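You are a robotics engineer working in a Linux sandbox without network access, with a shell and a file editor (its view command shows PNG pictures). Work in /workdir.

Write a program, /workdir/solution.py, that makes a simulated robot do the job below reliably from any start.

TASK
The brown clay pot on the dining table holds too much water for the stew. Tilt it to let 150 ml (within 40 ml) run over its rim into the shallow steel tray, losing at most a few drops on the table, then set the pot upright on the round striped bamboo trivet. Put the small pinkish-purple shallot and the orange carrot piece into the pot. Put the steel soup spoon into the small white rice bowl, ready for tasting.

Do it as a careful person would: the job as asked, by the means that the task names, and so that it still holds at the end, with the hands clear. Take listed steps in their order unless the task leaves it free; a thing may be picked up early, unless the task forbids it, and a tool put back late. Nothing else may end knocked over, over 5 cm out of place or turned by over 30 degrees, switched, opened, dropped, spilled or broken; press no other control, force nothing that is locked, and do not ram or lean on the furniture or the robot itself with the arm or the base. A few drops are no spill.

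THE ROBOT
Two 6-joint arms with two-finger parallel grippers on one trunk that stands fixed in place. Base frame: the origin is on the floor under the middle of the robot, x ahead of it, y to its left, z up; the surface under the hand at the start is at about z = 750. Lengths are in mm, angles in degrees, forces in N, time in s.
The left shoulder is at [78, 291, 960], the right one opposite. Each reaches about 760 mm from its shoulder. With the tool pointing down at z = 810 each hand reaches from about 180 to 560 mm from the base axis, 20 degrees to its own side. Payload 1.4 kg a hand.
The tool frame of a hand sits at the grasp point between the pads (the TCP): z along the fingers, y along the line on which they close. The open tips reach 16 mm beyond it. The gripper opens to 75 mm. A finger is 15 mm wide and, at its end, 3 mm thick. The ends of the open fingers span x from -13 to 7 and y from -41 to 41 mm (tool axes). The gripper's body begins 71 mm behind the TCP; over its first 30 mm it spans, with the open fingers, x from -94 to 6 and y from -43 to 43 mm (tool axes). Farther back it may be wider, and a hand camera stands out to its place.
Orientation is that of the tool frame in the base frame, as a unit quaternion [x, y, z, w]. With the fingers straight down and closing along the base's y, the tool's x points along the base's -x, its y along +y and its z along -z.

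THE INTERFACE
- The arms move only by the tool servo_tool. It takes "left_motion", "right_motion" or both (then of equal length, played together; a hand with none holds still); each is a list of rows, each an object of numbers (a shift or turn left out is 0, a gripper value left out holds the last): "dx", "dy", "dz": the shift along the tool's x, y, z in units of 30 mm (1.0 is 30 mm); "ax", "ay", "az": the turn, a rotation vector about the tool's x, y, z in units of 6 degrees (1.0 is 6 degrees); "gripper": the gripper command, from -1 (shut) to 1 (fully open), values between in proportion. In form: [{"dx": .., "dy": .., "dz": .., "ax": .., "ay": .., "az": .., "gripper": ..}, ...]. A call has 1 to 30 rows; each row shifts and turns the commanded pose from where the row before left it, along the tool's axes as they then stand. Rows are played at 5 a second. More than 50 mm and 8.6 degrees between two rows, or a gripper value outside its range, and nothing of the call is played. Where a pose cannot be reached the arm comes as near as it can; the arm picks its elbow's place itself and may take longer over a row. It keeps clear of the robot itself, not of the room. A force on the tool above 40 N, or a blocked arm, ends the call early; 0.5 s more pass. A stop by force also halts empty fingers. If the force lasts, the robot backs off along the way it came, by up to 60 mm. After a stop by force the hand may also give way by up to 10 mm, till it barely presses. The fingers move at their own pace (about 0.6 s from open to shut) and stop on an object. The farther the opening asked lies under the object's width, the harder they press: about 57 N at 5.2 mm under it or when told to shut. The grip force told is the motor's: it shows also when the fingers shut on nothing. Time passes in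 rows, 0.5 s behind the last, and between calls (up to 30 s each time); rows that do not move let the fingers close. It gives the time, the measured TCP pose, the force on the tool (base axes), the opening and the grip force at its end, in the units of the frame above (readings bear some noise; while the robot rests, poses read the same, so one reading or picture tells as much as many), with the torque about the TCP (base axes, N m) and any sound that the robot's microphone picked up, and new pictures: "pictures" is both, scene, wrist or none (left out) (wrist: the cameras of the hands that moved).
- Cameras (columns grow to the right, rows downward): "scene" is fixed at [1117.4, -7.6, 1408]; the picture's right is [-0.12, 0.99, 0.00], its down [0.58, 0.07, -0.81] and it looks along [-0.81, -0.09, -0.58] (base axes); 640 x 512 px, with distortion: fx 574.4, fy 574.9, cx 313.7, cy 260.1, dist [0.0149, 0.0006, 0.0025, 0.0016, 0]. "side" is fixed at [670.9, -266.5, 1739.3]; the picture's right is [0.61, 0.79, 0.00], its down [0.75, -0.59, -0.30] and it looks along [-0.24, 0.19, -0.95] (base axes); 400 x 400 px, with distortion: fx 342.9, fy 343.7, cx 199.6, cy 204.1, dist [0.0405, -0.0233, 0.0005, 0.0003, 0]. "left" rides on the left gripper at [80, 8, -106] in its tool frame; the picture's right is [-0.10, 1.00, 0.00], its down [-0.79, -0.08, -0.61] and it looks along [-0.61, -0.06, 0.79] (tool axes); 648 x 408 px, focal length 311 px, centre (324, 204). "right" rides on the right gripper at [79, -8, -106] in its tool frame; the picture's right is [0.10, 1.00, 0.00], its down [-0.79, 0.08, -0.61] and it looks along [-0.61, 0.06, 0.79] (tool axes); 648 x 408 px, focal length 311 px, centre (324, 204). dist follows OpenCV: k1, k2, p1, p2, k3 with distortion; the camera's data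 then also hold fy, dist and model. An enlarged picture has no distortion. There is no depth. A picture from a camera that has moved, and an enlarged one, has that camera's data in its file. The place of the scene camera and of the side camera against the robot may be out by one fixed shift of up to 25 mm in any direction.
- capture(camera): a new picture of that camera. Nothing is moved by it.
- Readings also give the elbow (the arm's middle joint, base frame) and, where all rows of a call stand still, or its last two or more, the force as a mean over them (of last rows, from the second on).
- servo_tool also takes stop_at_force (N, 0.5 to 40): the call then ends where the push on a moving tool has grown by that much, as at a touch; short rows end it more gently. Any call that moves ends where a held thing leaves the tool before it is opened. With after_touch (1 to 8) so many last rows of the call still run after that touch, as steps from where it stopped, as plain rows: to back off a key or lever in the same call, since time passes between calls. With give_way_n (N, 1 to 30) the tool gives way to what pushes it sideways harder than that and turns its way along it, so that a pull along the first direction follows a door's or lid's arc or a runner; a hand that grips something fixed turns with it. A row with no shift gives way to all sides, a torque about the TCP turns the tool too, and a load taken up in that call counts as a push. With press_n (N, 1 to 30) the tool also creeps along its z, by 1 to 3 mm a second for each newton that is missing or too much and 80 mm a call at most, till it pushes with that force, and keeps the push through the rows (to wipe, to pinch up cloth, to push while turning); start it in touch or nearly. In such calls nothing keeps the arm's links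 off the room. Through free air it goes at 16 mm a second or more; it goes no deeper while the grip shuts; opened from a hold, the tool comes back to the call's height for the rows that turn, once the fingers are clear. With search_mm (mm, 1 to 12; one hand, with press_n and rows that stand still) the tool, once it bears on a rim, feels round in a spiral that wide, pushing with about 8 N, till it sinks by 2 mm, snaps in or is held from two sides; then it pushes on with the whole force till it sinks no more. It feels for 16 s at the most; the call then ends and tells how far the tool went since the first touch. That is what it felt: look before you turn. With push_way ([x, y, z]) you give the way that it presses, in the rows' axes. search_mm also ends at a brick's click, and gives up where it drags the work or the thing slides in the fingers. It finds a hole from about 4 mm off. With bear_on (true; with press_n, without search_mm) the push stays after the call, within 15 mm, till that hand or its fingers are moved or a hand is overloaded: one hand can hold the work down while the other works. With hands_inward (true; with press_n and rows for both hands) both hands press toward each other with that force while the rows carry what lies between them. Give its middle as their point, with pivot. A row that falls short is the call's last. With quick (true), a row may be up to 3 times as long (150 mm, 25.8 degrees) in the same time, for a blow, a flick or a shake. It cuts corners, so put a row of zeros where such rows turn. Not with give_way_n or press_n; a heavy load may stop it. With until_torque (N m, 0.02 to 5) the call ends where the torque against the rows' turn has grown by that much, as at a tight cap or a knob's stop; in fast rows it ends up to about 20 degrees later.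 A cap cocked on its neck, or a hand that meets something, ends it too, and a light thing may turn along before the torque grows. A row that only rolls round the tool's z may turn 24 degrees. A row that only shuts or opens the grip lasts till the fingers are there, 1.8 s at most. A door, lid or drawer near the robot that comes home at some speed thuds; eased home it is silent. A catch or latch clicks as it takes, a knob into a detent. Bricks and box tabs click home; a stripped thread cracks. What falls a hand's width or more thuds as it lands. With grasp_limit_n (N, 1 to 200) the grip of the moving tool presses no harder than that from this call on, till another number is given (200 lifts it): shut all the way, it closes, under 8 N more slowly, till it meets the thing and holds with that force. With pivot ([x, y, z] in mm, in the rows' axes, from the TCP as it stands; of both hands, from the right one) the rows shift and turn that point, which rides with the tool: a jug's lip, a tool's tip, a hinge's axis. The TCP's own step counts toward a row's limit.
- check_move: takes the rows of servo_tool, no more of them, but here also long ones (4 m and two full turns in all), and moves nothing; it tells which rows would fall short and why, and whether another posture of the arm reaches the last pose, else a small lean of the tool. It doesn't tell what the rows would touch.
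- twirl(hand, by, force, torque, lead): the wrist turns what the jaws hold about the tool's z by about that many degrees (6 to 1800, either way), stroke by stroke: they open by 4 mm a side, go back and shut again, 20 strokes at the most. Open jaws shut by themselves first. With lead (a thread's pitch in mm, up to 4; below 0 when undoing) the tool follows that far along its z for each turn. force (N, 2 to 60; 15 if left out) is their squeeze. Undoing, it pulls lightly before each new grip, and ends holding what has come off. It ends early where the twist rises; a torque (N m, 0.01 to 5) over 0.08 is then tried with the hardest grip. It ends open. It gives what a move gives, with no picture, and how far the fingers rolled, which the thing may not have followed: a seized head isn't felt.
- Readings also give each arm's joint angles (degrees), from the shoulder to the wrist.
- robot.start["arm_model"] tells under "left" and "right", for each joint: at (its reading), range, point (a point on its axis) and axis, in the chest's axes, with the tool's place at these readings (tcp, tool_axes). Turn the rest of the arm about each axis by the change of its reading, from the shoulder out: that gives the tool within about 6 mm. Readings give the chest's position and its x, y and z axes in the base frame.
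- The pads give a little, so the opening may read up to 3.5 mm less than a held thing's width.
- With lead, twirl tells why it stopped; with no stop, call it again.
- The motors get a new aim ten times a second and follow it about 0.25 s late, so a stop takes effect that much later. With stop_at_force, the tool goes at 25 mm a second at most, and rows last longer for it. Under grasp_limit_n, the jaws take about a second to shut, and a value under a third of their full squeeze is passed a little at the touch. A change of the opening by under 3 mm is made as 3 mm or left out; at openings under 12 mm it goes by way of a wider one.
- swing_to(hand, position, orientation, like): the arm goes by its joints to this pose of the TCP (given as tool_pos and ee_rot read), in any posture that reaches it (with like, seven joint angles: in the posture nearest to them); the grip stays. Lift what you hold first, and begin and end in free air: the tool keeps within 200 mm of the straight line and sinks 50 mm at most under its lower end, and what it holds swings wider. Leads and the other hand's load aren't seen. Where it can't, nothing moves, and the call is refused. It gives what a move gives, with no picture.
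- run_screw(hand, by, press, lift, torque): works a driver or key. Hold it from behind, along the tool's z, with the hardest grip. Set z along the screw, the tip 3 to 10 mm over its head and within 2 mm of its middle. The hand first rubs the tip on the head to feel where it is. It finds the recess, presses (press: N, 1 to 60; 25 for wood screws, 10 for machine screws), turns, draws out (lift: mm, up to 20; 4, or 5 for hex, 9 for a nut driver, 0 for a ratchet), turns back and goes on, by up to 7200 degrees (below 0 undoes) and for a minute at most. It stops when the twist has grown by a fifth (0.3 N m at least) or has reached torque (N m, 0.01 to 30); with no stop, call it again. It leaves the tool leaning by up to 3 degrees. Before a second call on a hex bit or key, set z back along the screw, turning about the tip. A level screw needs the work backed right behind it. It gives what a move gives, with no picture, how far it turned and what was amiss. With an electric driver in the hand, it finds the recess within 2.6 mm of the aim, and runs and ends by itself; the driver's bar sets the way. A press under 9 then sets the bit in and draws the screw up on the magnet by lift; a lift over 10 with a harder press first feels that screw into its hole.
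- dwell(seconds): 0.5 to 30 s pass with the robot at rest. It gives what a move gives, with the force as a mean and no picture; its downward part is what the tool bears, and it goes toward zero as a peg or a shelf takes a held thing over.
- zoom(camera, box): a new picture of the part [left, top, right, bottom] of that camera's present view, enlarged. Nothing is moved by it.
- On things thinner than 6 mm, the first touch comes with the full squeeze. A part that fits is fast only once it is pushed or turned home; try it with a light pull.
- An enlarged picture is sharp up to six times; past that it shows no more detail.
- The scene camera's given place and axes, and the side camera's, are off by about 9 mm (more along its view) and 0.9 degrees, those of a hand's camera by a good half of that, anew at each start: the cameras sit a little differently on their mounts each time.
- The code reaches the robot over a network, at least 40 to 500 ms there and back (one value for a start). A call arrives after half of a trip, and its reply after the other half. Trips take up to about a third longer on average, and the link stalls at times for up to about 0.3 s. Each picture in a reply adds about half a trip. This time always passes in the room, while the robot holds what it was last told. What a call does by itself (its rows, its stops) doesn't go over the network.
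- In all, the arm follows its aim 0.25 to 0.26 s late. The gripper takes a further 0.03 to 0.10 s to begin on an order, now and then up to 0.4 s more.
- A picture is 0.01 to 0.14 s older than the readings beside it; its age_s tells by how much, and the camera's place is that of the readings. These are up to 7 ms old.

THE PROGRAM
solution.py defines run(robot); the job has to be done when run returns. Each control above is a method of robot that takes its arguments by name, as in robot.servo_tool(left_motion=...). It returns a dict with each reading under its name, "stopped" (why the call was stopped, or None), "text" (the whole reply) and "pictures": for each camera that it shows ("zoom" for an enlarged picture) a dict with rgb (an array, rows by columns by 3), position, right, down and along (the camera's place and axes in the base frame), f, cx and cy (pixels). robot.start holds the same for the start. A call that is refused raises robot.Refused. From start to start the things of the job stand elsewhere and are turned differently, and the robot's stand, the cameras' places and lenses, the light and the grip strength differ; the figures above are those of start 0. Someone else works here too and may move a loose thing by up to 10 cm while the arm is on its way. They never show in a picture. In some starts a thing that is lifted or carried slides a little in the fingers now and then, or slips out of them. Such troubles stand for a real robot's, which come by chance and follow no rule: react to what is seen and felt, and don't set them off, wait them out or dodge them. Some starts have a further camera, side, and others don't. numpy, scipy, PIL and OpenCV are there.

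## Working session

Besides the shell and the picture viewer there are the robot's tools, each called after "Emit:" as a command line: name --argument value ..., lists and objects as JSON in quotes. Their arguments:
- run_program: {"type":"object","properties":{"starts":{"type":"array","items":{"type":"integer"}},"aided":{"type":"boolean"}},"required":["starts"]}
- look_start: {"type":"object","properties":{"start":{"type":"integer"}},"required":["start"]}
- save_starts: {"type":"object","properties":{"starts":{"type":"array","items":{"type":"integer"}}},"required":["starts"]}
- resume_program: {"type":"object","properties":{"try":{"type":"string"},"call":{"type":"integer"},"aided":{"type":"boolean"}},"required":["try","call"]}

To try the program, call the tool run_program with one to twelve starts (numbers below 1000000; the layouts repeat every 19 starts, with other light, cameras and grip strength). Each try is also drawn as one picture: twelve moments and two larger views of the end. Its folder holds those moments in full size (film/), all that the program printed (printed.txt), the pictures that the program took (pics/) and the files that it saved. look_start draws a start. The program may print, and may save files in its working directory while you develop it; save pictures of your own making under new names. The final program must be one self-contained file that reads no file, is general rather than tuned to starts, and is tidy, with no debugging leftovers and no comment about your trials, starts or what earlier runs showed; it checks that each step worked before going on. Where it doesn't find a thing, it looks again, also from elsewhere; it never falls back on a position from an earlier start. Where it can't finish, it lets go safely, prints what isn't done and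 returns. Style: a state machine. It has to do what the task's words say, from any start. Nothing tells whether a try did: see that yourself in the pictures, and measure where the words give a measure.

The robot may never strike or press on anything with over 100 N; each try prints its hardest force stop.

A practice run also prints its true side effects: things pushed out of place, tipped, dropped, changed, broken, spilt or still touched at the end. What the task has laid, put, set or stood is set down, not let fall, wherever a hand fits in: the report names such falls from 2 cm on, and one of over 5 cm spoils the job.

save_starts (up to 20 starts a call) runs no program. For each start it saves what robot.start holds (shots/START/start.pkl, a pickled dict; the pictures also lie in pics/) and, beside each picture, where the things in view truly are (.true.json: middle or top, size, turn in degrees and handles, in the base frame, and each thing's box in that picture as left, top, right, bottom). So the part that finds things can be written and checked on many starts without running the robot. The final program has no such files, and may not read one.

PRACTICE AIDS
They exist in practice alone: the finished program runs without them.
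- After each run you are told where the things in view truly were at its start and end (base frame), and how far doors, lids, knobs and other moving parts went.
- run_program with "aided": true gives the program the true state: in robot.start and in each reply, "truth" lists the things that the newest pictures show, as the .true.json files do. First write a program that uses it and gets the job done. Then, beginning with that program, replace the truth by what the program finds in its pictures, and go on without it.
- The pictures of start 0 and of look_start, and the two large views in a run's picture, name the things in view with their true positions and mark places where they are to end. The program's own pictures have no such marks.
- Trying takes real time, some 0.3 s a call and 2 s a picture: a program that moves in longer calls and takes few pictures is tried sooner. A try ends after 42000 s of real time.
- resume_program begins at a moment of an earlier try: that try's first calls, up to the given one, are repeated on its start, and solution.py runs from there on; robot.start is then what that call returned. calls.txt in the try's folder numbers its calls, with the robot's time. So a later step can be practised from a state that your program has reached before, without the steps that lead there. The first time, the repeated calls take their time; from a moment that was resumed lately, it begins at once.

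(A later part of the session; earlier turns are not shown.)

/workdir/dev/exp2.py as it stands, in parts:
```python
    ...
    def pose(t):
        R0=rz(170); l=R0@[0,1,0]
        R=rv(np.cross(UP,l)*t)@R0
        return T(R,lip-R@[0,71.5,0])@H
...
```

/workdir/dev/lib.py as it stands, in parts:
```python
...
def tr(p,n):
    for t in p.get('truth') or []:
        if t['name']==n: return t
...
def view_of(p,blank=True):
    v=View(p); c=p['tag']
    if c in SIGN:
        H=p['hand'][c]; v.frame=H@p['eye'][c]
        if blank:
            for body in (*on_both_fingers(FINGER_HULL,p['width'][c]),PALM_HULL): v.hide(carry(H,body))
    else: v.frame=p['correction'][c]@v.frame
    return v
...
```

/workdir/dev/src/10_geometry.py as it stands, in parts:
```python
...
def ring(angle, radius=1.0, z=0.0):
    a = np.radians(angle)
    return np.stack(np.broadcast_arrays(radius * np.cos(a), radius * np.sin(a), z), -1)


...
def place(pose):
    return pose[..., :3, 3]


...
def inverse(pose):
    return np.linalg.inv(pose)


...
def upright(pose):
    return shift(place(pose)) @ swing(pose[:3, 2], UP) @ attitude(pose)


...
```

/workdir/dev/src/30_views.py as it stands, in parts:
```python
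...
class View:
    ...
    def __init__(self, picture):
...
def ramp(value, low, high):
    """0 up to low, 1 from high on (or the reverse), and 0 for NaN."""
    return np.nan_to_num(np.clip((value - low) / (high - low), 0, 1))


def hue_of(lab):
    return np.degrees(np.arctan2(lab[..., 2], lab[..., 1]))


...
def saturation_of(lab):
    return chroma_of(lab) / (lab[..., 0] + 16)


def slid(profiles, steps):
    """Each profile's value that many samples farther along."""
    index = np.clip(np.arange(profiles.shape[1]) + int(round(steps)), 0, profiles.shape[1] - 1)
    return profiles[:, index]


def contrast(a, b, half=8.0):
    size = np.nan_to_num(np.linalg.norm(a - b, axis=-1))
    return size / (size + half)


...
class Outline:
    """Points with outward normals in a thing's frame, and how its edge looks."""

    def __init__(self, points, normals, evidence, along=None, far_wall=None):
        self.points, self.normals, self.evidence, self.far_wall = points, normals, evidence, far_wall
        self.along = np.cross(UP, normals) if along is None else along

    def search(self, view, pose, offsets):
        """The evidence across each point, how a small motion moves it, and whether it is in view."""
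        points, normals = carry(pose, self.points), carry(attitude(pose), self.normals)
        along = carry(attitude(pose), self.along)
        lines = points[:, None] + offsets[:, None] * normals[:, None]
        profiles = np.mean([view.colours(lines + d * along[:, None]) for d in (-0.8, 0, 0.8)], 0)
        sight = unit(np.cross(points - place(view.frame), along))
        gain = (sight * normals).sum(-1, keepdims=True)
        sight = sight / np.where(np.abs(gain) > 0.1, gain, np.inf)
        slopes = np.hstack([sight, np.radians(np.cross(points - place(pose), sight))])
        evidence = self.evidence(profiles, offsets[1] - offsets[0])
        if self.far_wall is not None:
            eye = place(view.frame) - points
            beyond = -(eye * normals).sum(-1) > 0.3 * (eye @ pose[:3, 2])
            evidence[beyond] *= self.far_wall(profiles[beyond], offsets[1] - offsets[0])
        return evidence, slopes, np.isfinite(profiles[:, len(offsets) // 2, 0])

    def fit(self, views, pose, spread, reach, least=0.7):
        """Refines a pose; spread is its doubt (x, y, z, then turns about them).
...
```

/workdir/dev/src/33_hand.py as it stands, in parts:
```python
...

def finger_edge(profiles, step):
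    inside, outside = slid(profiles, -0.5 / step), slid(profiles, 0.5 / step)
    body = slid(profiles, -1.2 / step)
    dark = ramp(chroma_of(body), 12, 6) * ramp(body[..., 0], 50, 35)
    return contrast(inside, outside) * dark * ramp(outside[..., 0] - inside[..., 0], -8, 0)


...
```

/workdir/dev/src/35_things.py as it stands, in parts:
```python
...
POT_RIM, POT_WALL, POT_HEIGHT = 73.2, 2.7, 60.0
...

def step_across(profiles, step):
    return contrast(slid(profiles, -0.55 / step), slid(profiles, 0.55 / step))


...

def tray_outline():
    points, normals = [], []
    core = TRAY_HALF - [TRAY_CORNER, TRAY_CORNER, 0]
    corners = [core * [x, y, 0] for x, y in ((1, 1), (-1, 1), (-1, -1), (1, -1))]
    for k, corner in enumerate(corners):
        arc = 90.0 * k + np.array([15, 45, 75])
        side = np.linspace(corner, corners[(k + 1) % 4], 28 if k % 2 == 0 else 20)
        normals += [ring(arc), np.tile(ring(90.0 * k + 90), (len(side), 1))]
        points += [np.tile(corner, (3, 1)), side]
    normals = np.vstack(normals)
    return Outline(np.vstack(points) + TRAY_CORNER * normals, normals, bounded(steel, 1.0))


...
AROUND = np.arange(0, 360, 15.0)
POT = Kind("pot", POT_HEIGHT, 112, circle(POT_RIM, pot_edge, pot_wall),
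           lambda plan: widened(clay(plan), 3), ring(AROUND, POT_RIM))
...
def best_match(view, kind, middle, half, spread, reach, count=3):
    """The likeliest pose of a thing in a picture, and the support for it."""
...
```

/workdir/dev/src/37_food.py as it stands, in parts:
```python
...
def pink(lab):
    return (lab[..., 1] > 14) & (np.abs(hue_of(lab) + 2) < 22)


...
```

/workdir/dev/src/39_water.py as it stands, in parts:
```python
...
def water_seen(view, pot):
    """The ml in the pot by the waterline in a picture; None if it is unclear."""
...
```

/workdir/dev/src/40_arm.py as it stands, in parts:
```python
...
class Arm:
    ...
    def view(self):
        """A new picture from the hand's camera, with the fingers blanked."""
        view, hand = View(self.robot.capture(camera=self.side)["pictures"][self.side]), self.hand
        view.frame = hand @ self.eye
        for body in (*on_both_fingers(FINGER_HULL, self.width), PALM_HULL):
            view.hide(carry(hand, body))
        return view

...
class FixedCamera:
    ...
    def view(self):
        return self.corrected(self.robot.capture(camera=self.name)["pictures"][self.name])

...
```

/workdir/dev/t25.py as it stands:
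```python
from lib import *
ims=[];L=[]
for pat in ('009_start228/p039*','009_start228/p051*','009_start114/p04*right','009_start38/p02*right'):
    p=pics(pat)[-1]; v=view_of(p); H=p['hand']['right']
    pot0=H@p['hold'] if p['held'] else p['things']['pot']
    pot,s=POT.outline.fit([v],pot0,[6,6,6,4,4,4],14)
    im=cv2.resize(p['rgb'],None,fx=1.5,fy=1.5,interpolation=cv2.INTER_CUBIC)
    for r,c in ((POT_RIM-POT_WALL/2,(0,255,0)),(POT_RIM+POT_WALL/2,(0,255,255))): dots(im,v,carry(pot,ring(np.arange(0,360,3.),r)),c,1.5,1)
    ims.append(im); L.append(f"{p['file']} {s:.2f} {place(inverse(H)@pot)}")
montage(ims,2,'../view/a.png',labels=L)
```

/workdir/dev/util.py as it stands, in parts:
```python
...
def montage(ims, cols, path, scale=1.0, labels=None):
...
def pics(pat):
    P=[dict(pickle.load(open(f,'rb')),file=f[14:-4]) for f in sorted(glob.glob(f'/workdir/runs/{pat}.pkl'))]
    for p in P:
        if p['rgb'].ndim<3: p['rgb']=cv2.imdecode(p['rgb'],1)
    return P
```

View /workdir/view/a.png

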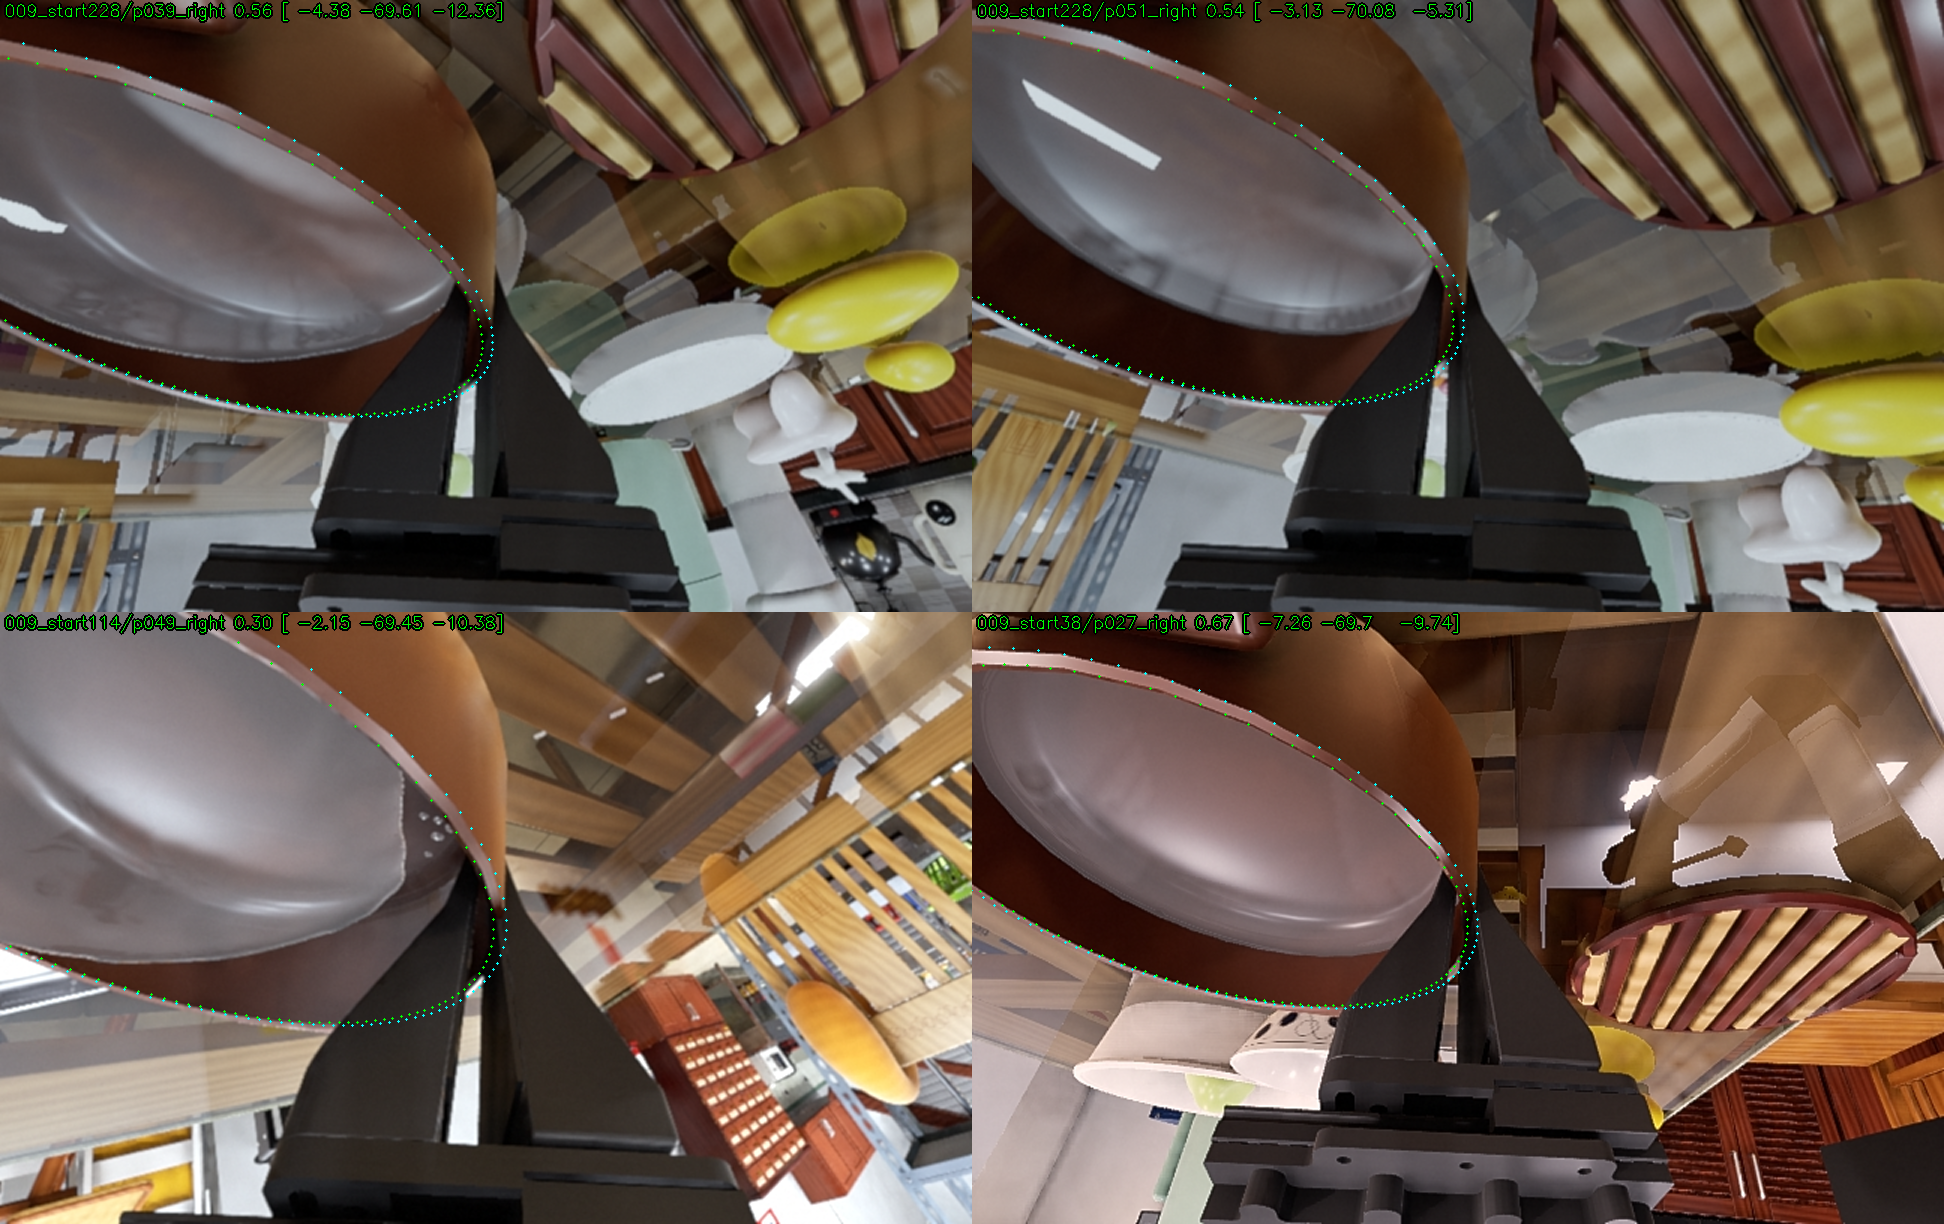

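```bash
cd /workdir/dev; cat > t26.py <<'E'
from lib import *
import sys
# water by each hand picture, and the pose of the pot in it
rows=[]
for s in (19,38,57,76,95,114,133,152,171,190,209,228):
    out=[]
    for p in pics(f'009_start{s}/p0[1-4]*right')[:7]:
        v=view_of(p); H=p['hand']['right']; t=tr(p,'clay pot')
        if p['held']:
            if t['tilt']>20: continue
            pot,su=POT.outline.fit([v],H@p['hold'],[6,6,6,4,4,4],14); w=water_seen(v,pot)
            out.append(f"H{su:.2f} {w or 0:.0f} z{place(inverse(H)@pot)[2]:.1f}")
        else:
            near=np.linalg.norm(place(H)[2]-810)<30
            if near: pot,su=POT.outline.fit([v],p['things']['pot'],[5,5,4,1.5,1.5,0],12); d=place(pot)-place(p['things']['pot']); out.append(f"N{su:.2f} {water_seen(v,upright(pot) if 0 else pot) or 0:.0f} {d.round().astype(int)}")
            else:
                pot,su,sc=best_match(v,POT,place(p['things']['pot']),(120,120),[15,15,15,4,4,0],16)
                v.frame=upright(pot)@inverse(pot)@v.frame; out.append(f"L{su:.2f} {water_seen(v,upright(pot)) or 0:.0f}")
    print(s,' | '.join(out))
E
python3 t26.py; cp -r src src_old; python3 - <<'E'
p='src/30_views.py'; s=open(p).read()
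s=s.replace('''def slid(profiles, steps):
    """Each profile's value that many samples farther along."""
    index = np.clip(np.arange(profiles.shape[1]) + int(round(steps)), 0, profiles.shape[1] - 1)
    return profiles[:, index]
''','''def slid(profiles, steps):
    """Each profile's value that many samples farther along."""
    index = np.arange(profiles.shape[1]) + np.rint(steps).astype(int)
    return profiles[np.arange(len(profiles))[:, None], index.clip(0, profiles.shape[1] - 1)]
''')
s=s.replace('''    def __init__(self, points, normals, evidence, along=None, far_wall=None):
        self.points, self.normals, self.evidence, self.far_wall = points, normals, evidence, far_wall
''','''    def __init__(self, points, normals, evidence, along=None, far_evidence=None):
        self.points, self.normals, self.evidence, self.far_evidence = points, normals, evidence, far_evidence
''')
a=s.index("        evidence = self.evidence(profiles, offsets[1] - offsets[0])"); b=s.index("        return evidence, slopes, np.isfinite")
s=s[:a]+'''        eye, step = place(view.frame) - points, offsets[1] - offsets[0]
        pixel = np.linalg.norm(eye, axis=-1, keepdims=True) / view.focal[0] / np.maximum(np.abs(gain), 0.2)
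        evidence = self.evidence(profiles, step, pixel)
        if self.far_evidence is not None:
            far = -(eye * normals).sum(-1) > 0.3 * (eye @ pose[:3, 2])
            evidence[far] = self.far_evidence(profiles[far], step, pixel[far])
'''+s[b:]
open(p,'w').write(s)
p='src/33_hand.py'; s=open(p).read()
s=s.replace("def finger_edge(profiles, step):","def finger_edge(profiles, step, _):")
open(p,'w').write(s)
p='src/35_things.py'; s=open(p).read()
a=s.index("def step_across("); b=s.index("def tray_outline")
s=s[:a]+'''def step_across(profiles, step, pixel):
    """The change of colour at each sample; samples lie step mm apart, and a pixel is that many mm long."""
    reach = np.maximum(0.55, 0.8 * pixel) / step
    return contrast(slid(profiles, -reach), slid(profiles, reach))


def pot_edge(profiles, step, _):
    """The rim is a narrow band of clay with an edge on both sides."""
    middle = step_across(np.dstack([profiles, 30 * saturation_of(profiles)]), step, 0.0)
    inner, outer = slid(middle, -POT_WALL / 2 / step), slid(middle, POT_WALL / 2 / step)
    band = 0.3 * (inner + outer) + 0.8 * np.sqrt(inner * outer) - 0.4 * middle
    return ramp(profiles[..., 1], 2, 7) * ramp(hue_of(profiles), 68, 55) * band.clip(0)


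def far_pot_edge(profiles, step, pixel):
    """Across the pot its deep red wall ends at the lighter rim, which may be too thin to show as a band."""
    band = pot_edge(profiles, step, pixel) * (0.2 + 0.8 * ramp(saturation_of(slid(profiles, -3.2 / step)), 0.25, 0.5))
    wall, edge, rim = (slid(profiles, (reach * pixel - POT_WALL / 2) / step) for reach in (-2.0, -0.8, 0.8))
    lighter = (rim[..., 0] - edge[..., 0]).clip(0)
    ending = np.nan_to_num(lighter / (lighter + 10)) * ramp(saturation_of(wall), 0.25, 0.45) * ramp(hue_of(wall), 64, 54)
    thin = ramp(pixel, 0.7, 1.1)
    return thin * ending + (1 - thin) * band


def bounded(tint, inset):
    """The edge of a patch of one tint, judged by the colours near it."""
    def evidence(profiles, step, pixel):
        reach = np.maximum(inset, 1.3 * pixel) / step
        inside, outside = tint(slid(profiles, -reach)), tint(slid(profiles, reach))
        return step_across(profiles, step, pixel) * inside * (1 - 0.5 * outside)
    return evidence


def circle(radius, evidence, far_evidence=None):
    angles = np.arange(0, 360, 3.0)
    return Outline(ring(angles, radius), ring(angles), evidence, far_evidence=far_evidence)


'''+s[b:]
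s=s.replace("circle(POT_RIM, pot_edge, pot_wall)","circle(POT_RIM, pot_edge, far_pot_edge)")
open(p,'w').write(s)
E
echo; python3 t26.py; python3 t25.py
```

```text
19 L0.84 487 | L0.87 503 | N0.67 521 [ 3  2 -2] | H0.51 518 z-10.5 | H0.56 503 z-7.2 | H0.56 534 z-6.8 | H0.38 492 z-11.1
38 L1.00 482 | N0.75 514 [1 2 1] | H0.67 521 z-9.7 | H0.73 507 z-0.9 | H0.68 497 z-2.5 | H0.62 491 z-2.2 | H0.61 492 z-2.3
57 L0.99 486 | L0.94 484 | N0.69 510 [0 1 1] | H0.62 512 z-7.3 | H0.61 508 z-1.3 | H0.61 498 z-1.2 | H0.46 493 z-1.5
76 L0.98 486 | L0.91 486 | N0.68 510 [0 0 1] | H0.64 525 z-6.1 | H0.65 530 z-5.7 | H0.65 518 z-6.1 | H0.58 487 z-6.4
95 L0.94 504 | N0.65 535 [ 3  2 -2] | H0.54 511 z-13.9 | H0.54 489 z-11.1 | H0.55 498 z-11.0 | H0.52 504 z-13.0 | H0.49 507 z-13.3
114 L0.99 489 | L0.92 488 | N0.57 525 [ 2  4 -3] | H0.42 528 z-10.3 | H0.40 531 z-9.2 | H0.40 522 z-9.2 | H0.29 496 z-10.8
133 L0.86 489 | N0.60 517 [ 4  2 -2] | H0.50 509 z-12.8 | H0.54 528 z-11.6 | H0.52 532 z-12.0 | H0.48 498 z-13.3 | H0.44 507 z-13.2
152 L0.90 487 | N0.56 520 [ 4  1 -1] | H0.49 524 z-13.2 | H0.50 500 z-6.3 | H0.50 479 z-6.3 | H0.42 461 z-11.7 | H0.42 489 z-9.6
171 L0.90 483 | L0.95 483 | N0.75 502 [-2  2  1] | H0.62 518 z-12.0 | H0.67 507 z-7.6 | H0.69 489 z-7.7 | H0.58 484 z-9.4
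190 L0.97 485 | N0.69 515 [0 1 1] | H0.63 522 z-7.5 | H0.63 525 z-7.5 | H0.63 509 z-7.3 | H0.60 494 z-7.3 | H0.52 499 z-8.9
209 L0.94 486 | N0.74 522 [ 3  2 -1] | H0.60 526 z-10.8 | H0.63 508 z-10.8 | H0.63 521 z-10.9 | H0.52 488 z-12.0 | H0.50 502 z-12.5
228 L0.94 491 | L0.92 514 | N0.61 534 [ 3  3 -3] | H0.54 537 z-11.4 | H0.31 580 z-10.0 | H0.57 517 z-10.6 | H0.56 501 z-12.4

19 L0.89 492 | L0.87 492 | N0.64 515 [ 3  2 -1] | H0.51 513 z-10.9 | H0.55 485 z-10.2 | H0.55 516 z-10.1 | H0.45 487 z-10.5
38 L0.99 489 | N0.73 509 [1 2 1] | H0.68 525 z-8.6 | H0.74 499 z-2.2 | H0.74 494 z-2.3 | H0.67 484 z-3.4 | H0.64 484 z-3.6
57 L0.98 492 | L0.93 491 | N0.73 506 [0 1 1] | H0.61 508 z-7.3 | H0.62 498 z-2.2 | H0.62 489 z-2.2 | H0.52 476 z-4.3
76 L1.00 493 | L0.90 493 | N0.69 507 [1 0 1] | H0.64 519 z-6.9 | H0.64 521 z-7.1 | H0.64 509 z-7.2 | H0.64 480 z-7.2
95 L0.93 498 | N0.67 533 [ 3  2 -2] | H0.55 506 z-14.4 | H0.54 476 z-13.5 | H0.54 485 z-13.7 | H0.55 495 z-14.0 | H0.56 500 z-14.0
114 L0.98 495 | L0.96 498 | N0.57 517 [ 2  3 -3] | H0.43 516 z-12.2 | H0.40 518 z-11.6 | H0.40 508 z-11.7 | H0.39 490 z-11.5
133 L0.94 498 | N0.60 516 [ 4  3 -2] | H0.50 503 z-13.6 | H0.52 519 z-12.7 | H0.52 525 z-12.7 | H0.55 502 z-11.7 | H0.50 509 z-11.7
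152 L0.86 495 | N0.55 514 [ 4  0 -1] | H0.49 516 z-14.2 | H0.49 486 z-8.9 | H0.49 463 z-9.4 | H0.45 462 z-10.9 | H0.43 479 z-11.1
171 L0.95 488 | L0.95 489 | N0.75 504 [-2  3  0] | H0.65 520 z-11.0 | H0.70 501 z-7.9 | H0.70 487 z-7.1 | H0.64 487 z-7.9
190 L0.98 494 | N0.70 509 [0 1 2] | H0.65 515 z-8.6 | H0.65 517 z-8.5 | H0.65 500 z-8.4 | H0.65 486 z-8.4 | H0.61 495 z-8.5
209 L0.95 492 | N0.67 516 [ 2  2 -1] | H0.62 516 z-12.5 | H0.64 501 z-11.6 | H0.64 514 z-11.6 | H0.58 482 z-12.5 | H0.52 498 z-12.6
228 L0.97 497 | L0.92 497 | N0.62 528 [ 3  3 -2] | H0.55 531 z-11.8 | H0.57 568 z-11.4 | H0.57 504 z-11.6 | H0.57 495 z-12.1
```

View /workdir/view/a.png

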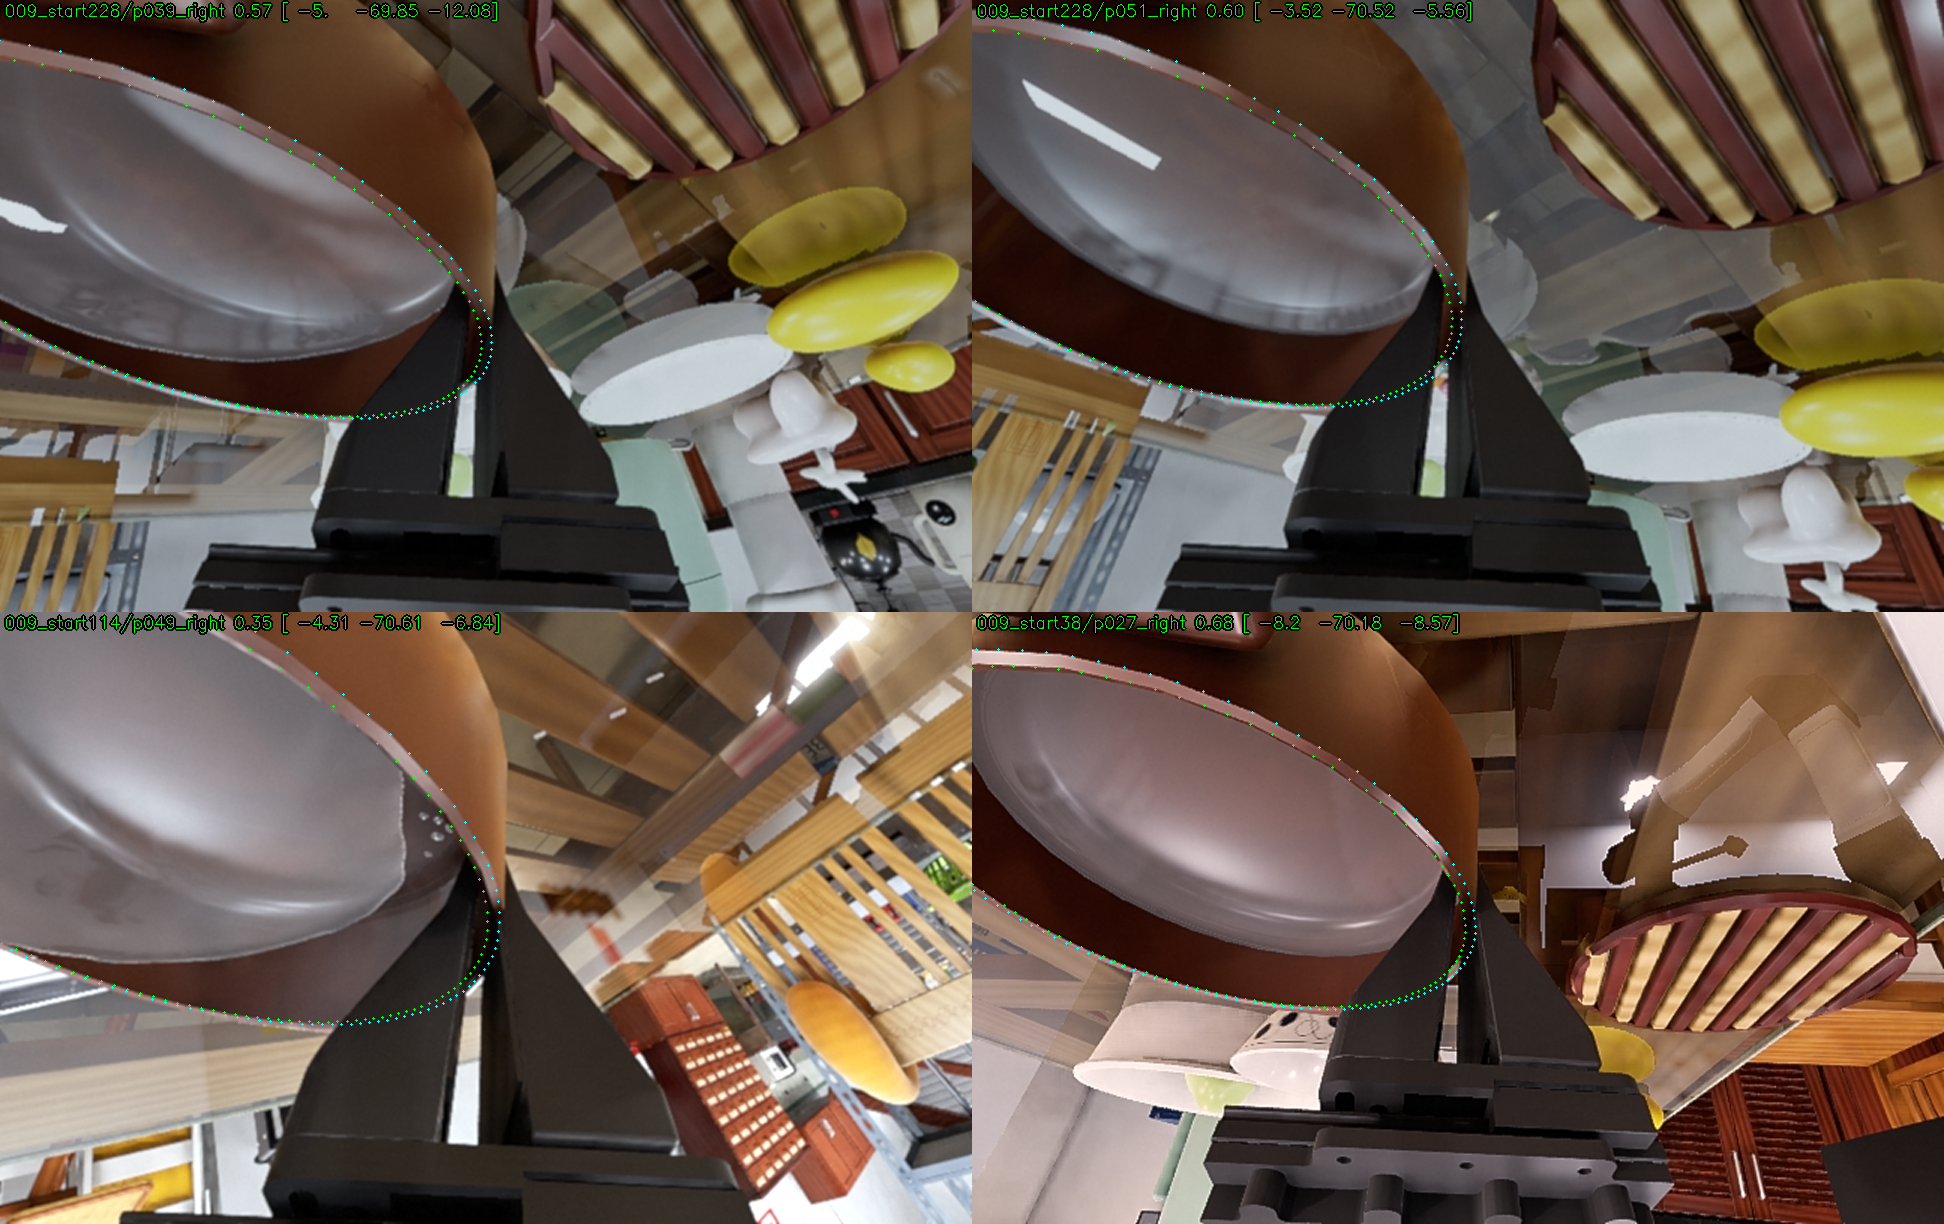

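```bash
cd /workdir/dev; python3 - <<'E'
from lib import *
P=pics('007_start0/p073*')+pics('007_start0/p075*')+pics('007_start0/p079*')+pics('007_start0/p081*')
ims=[]
for p in P:
    v=view_of(p); im=p['rgb'].copy(); im[np.isnan(v.lab[...,0])]//=2; im[pink(v.lab)]=(255,0,255); ims.append(im)
montage(ims,2,'../view/a.png')
E
```

```text
(no output)
```

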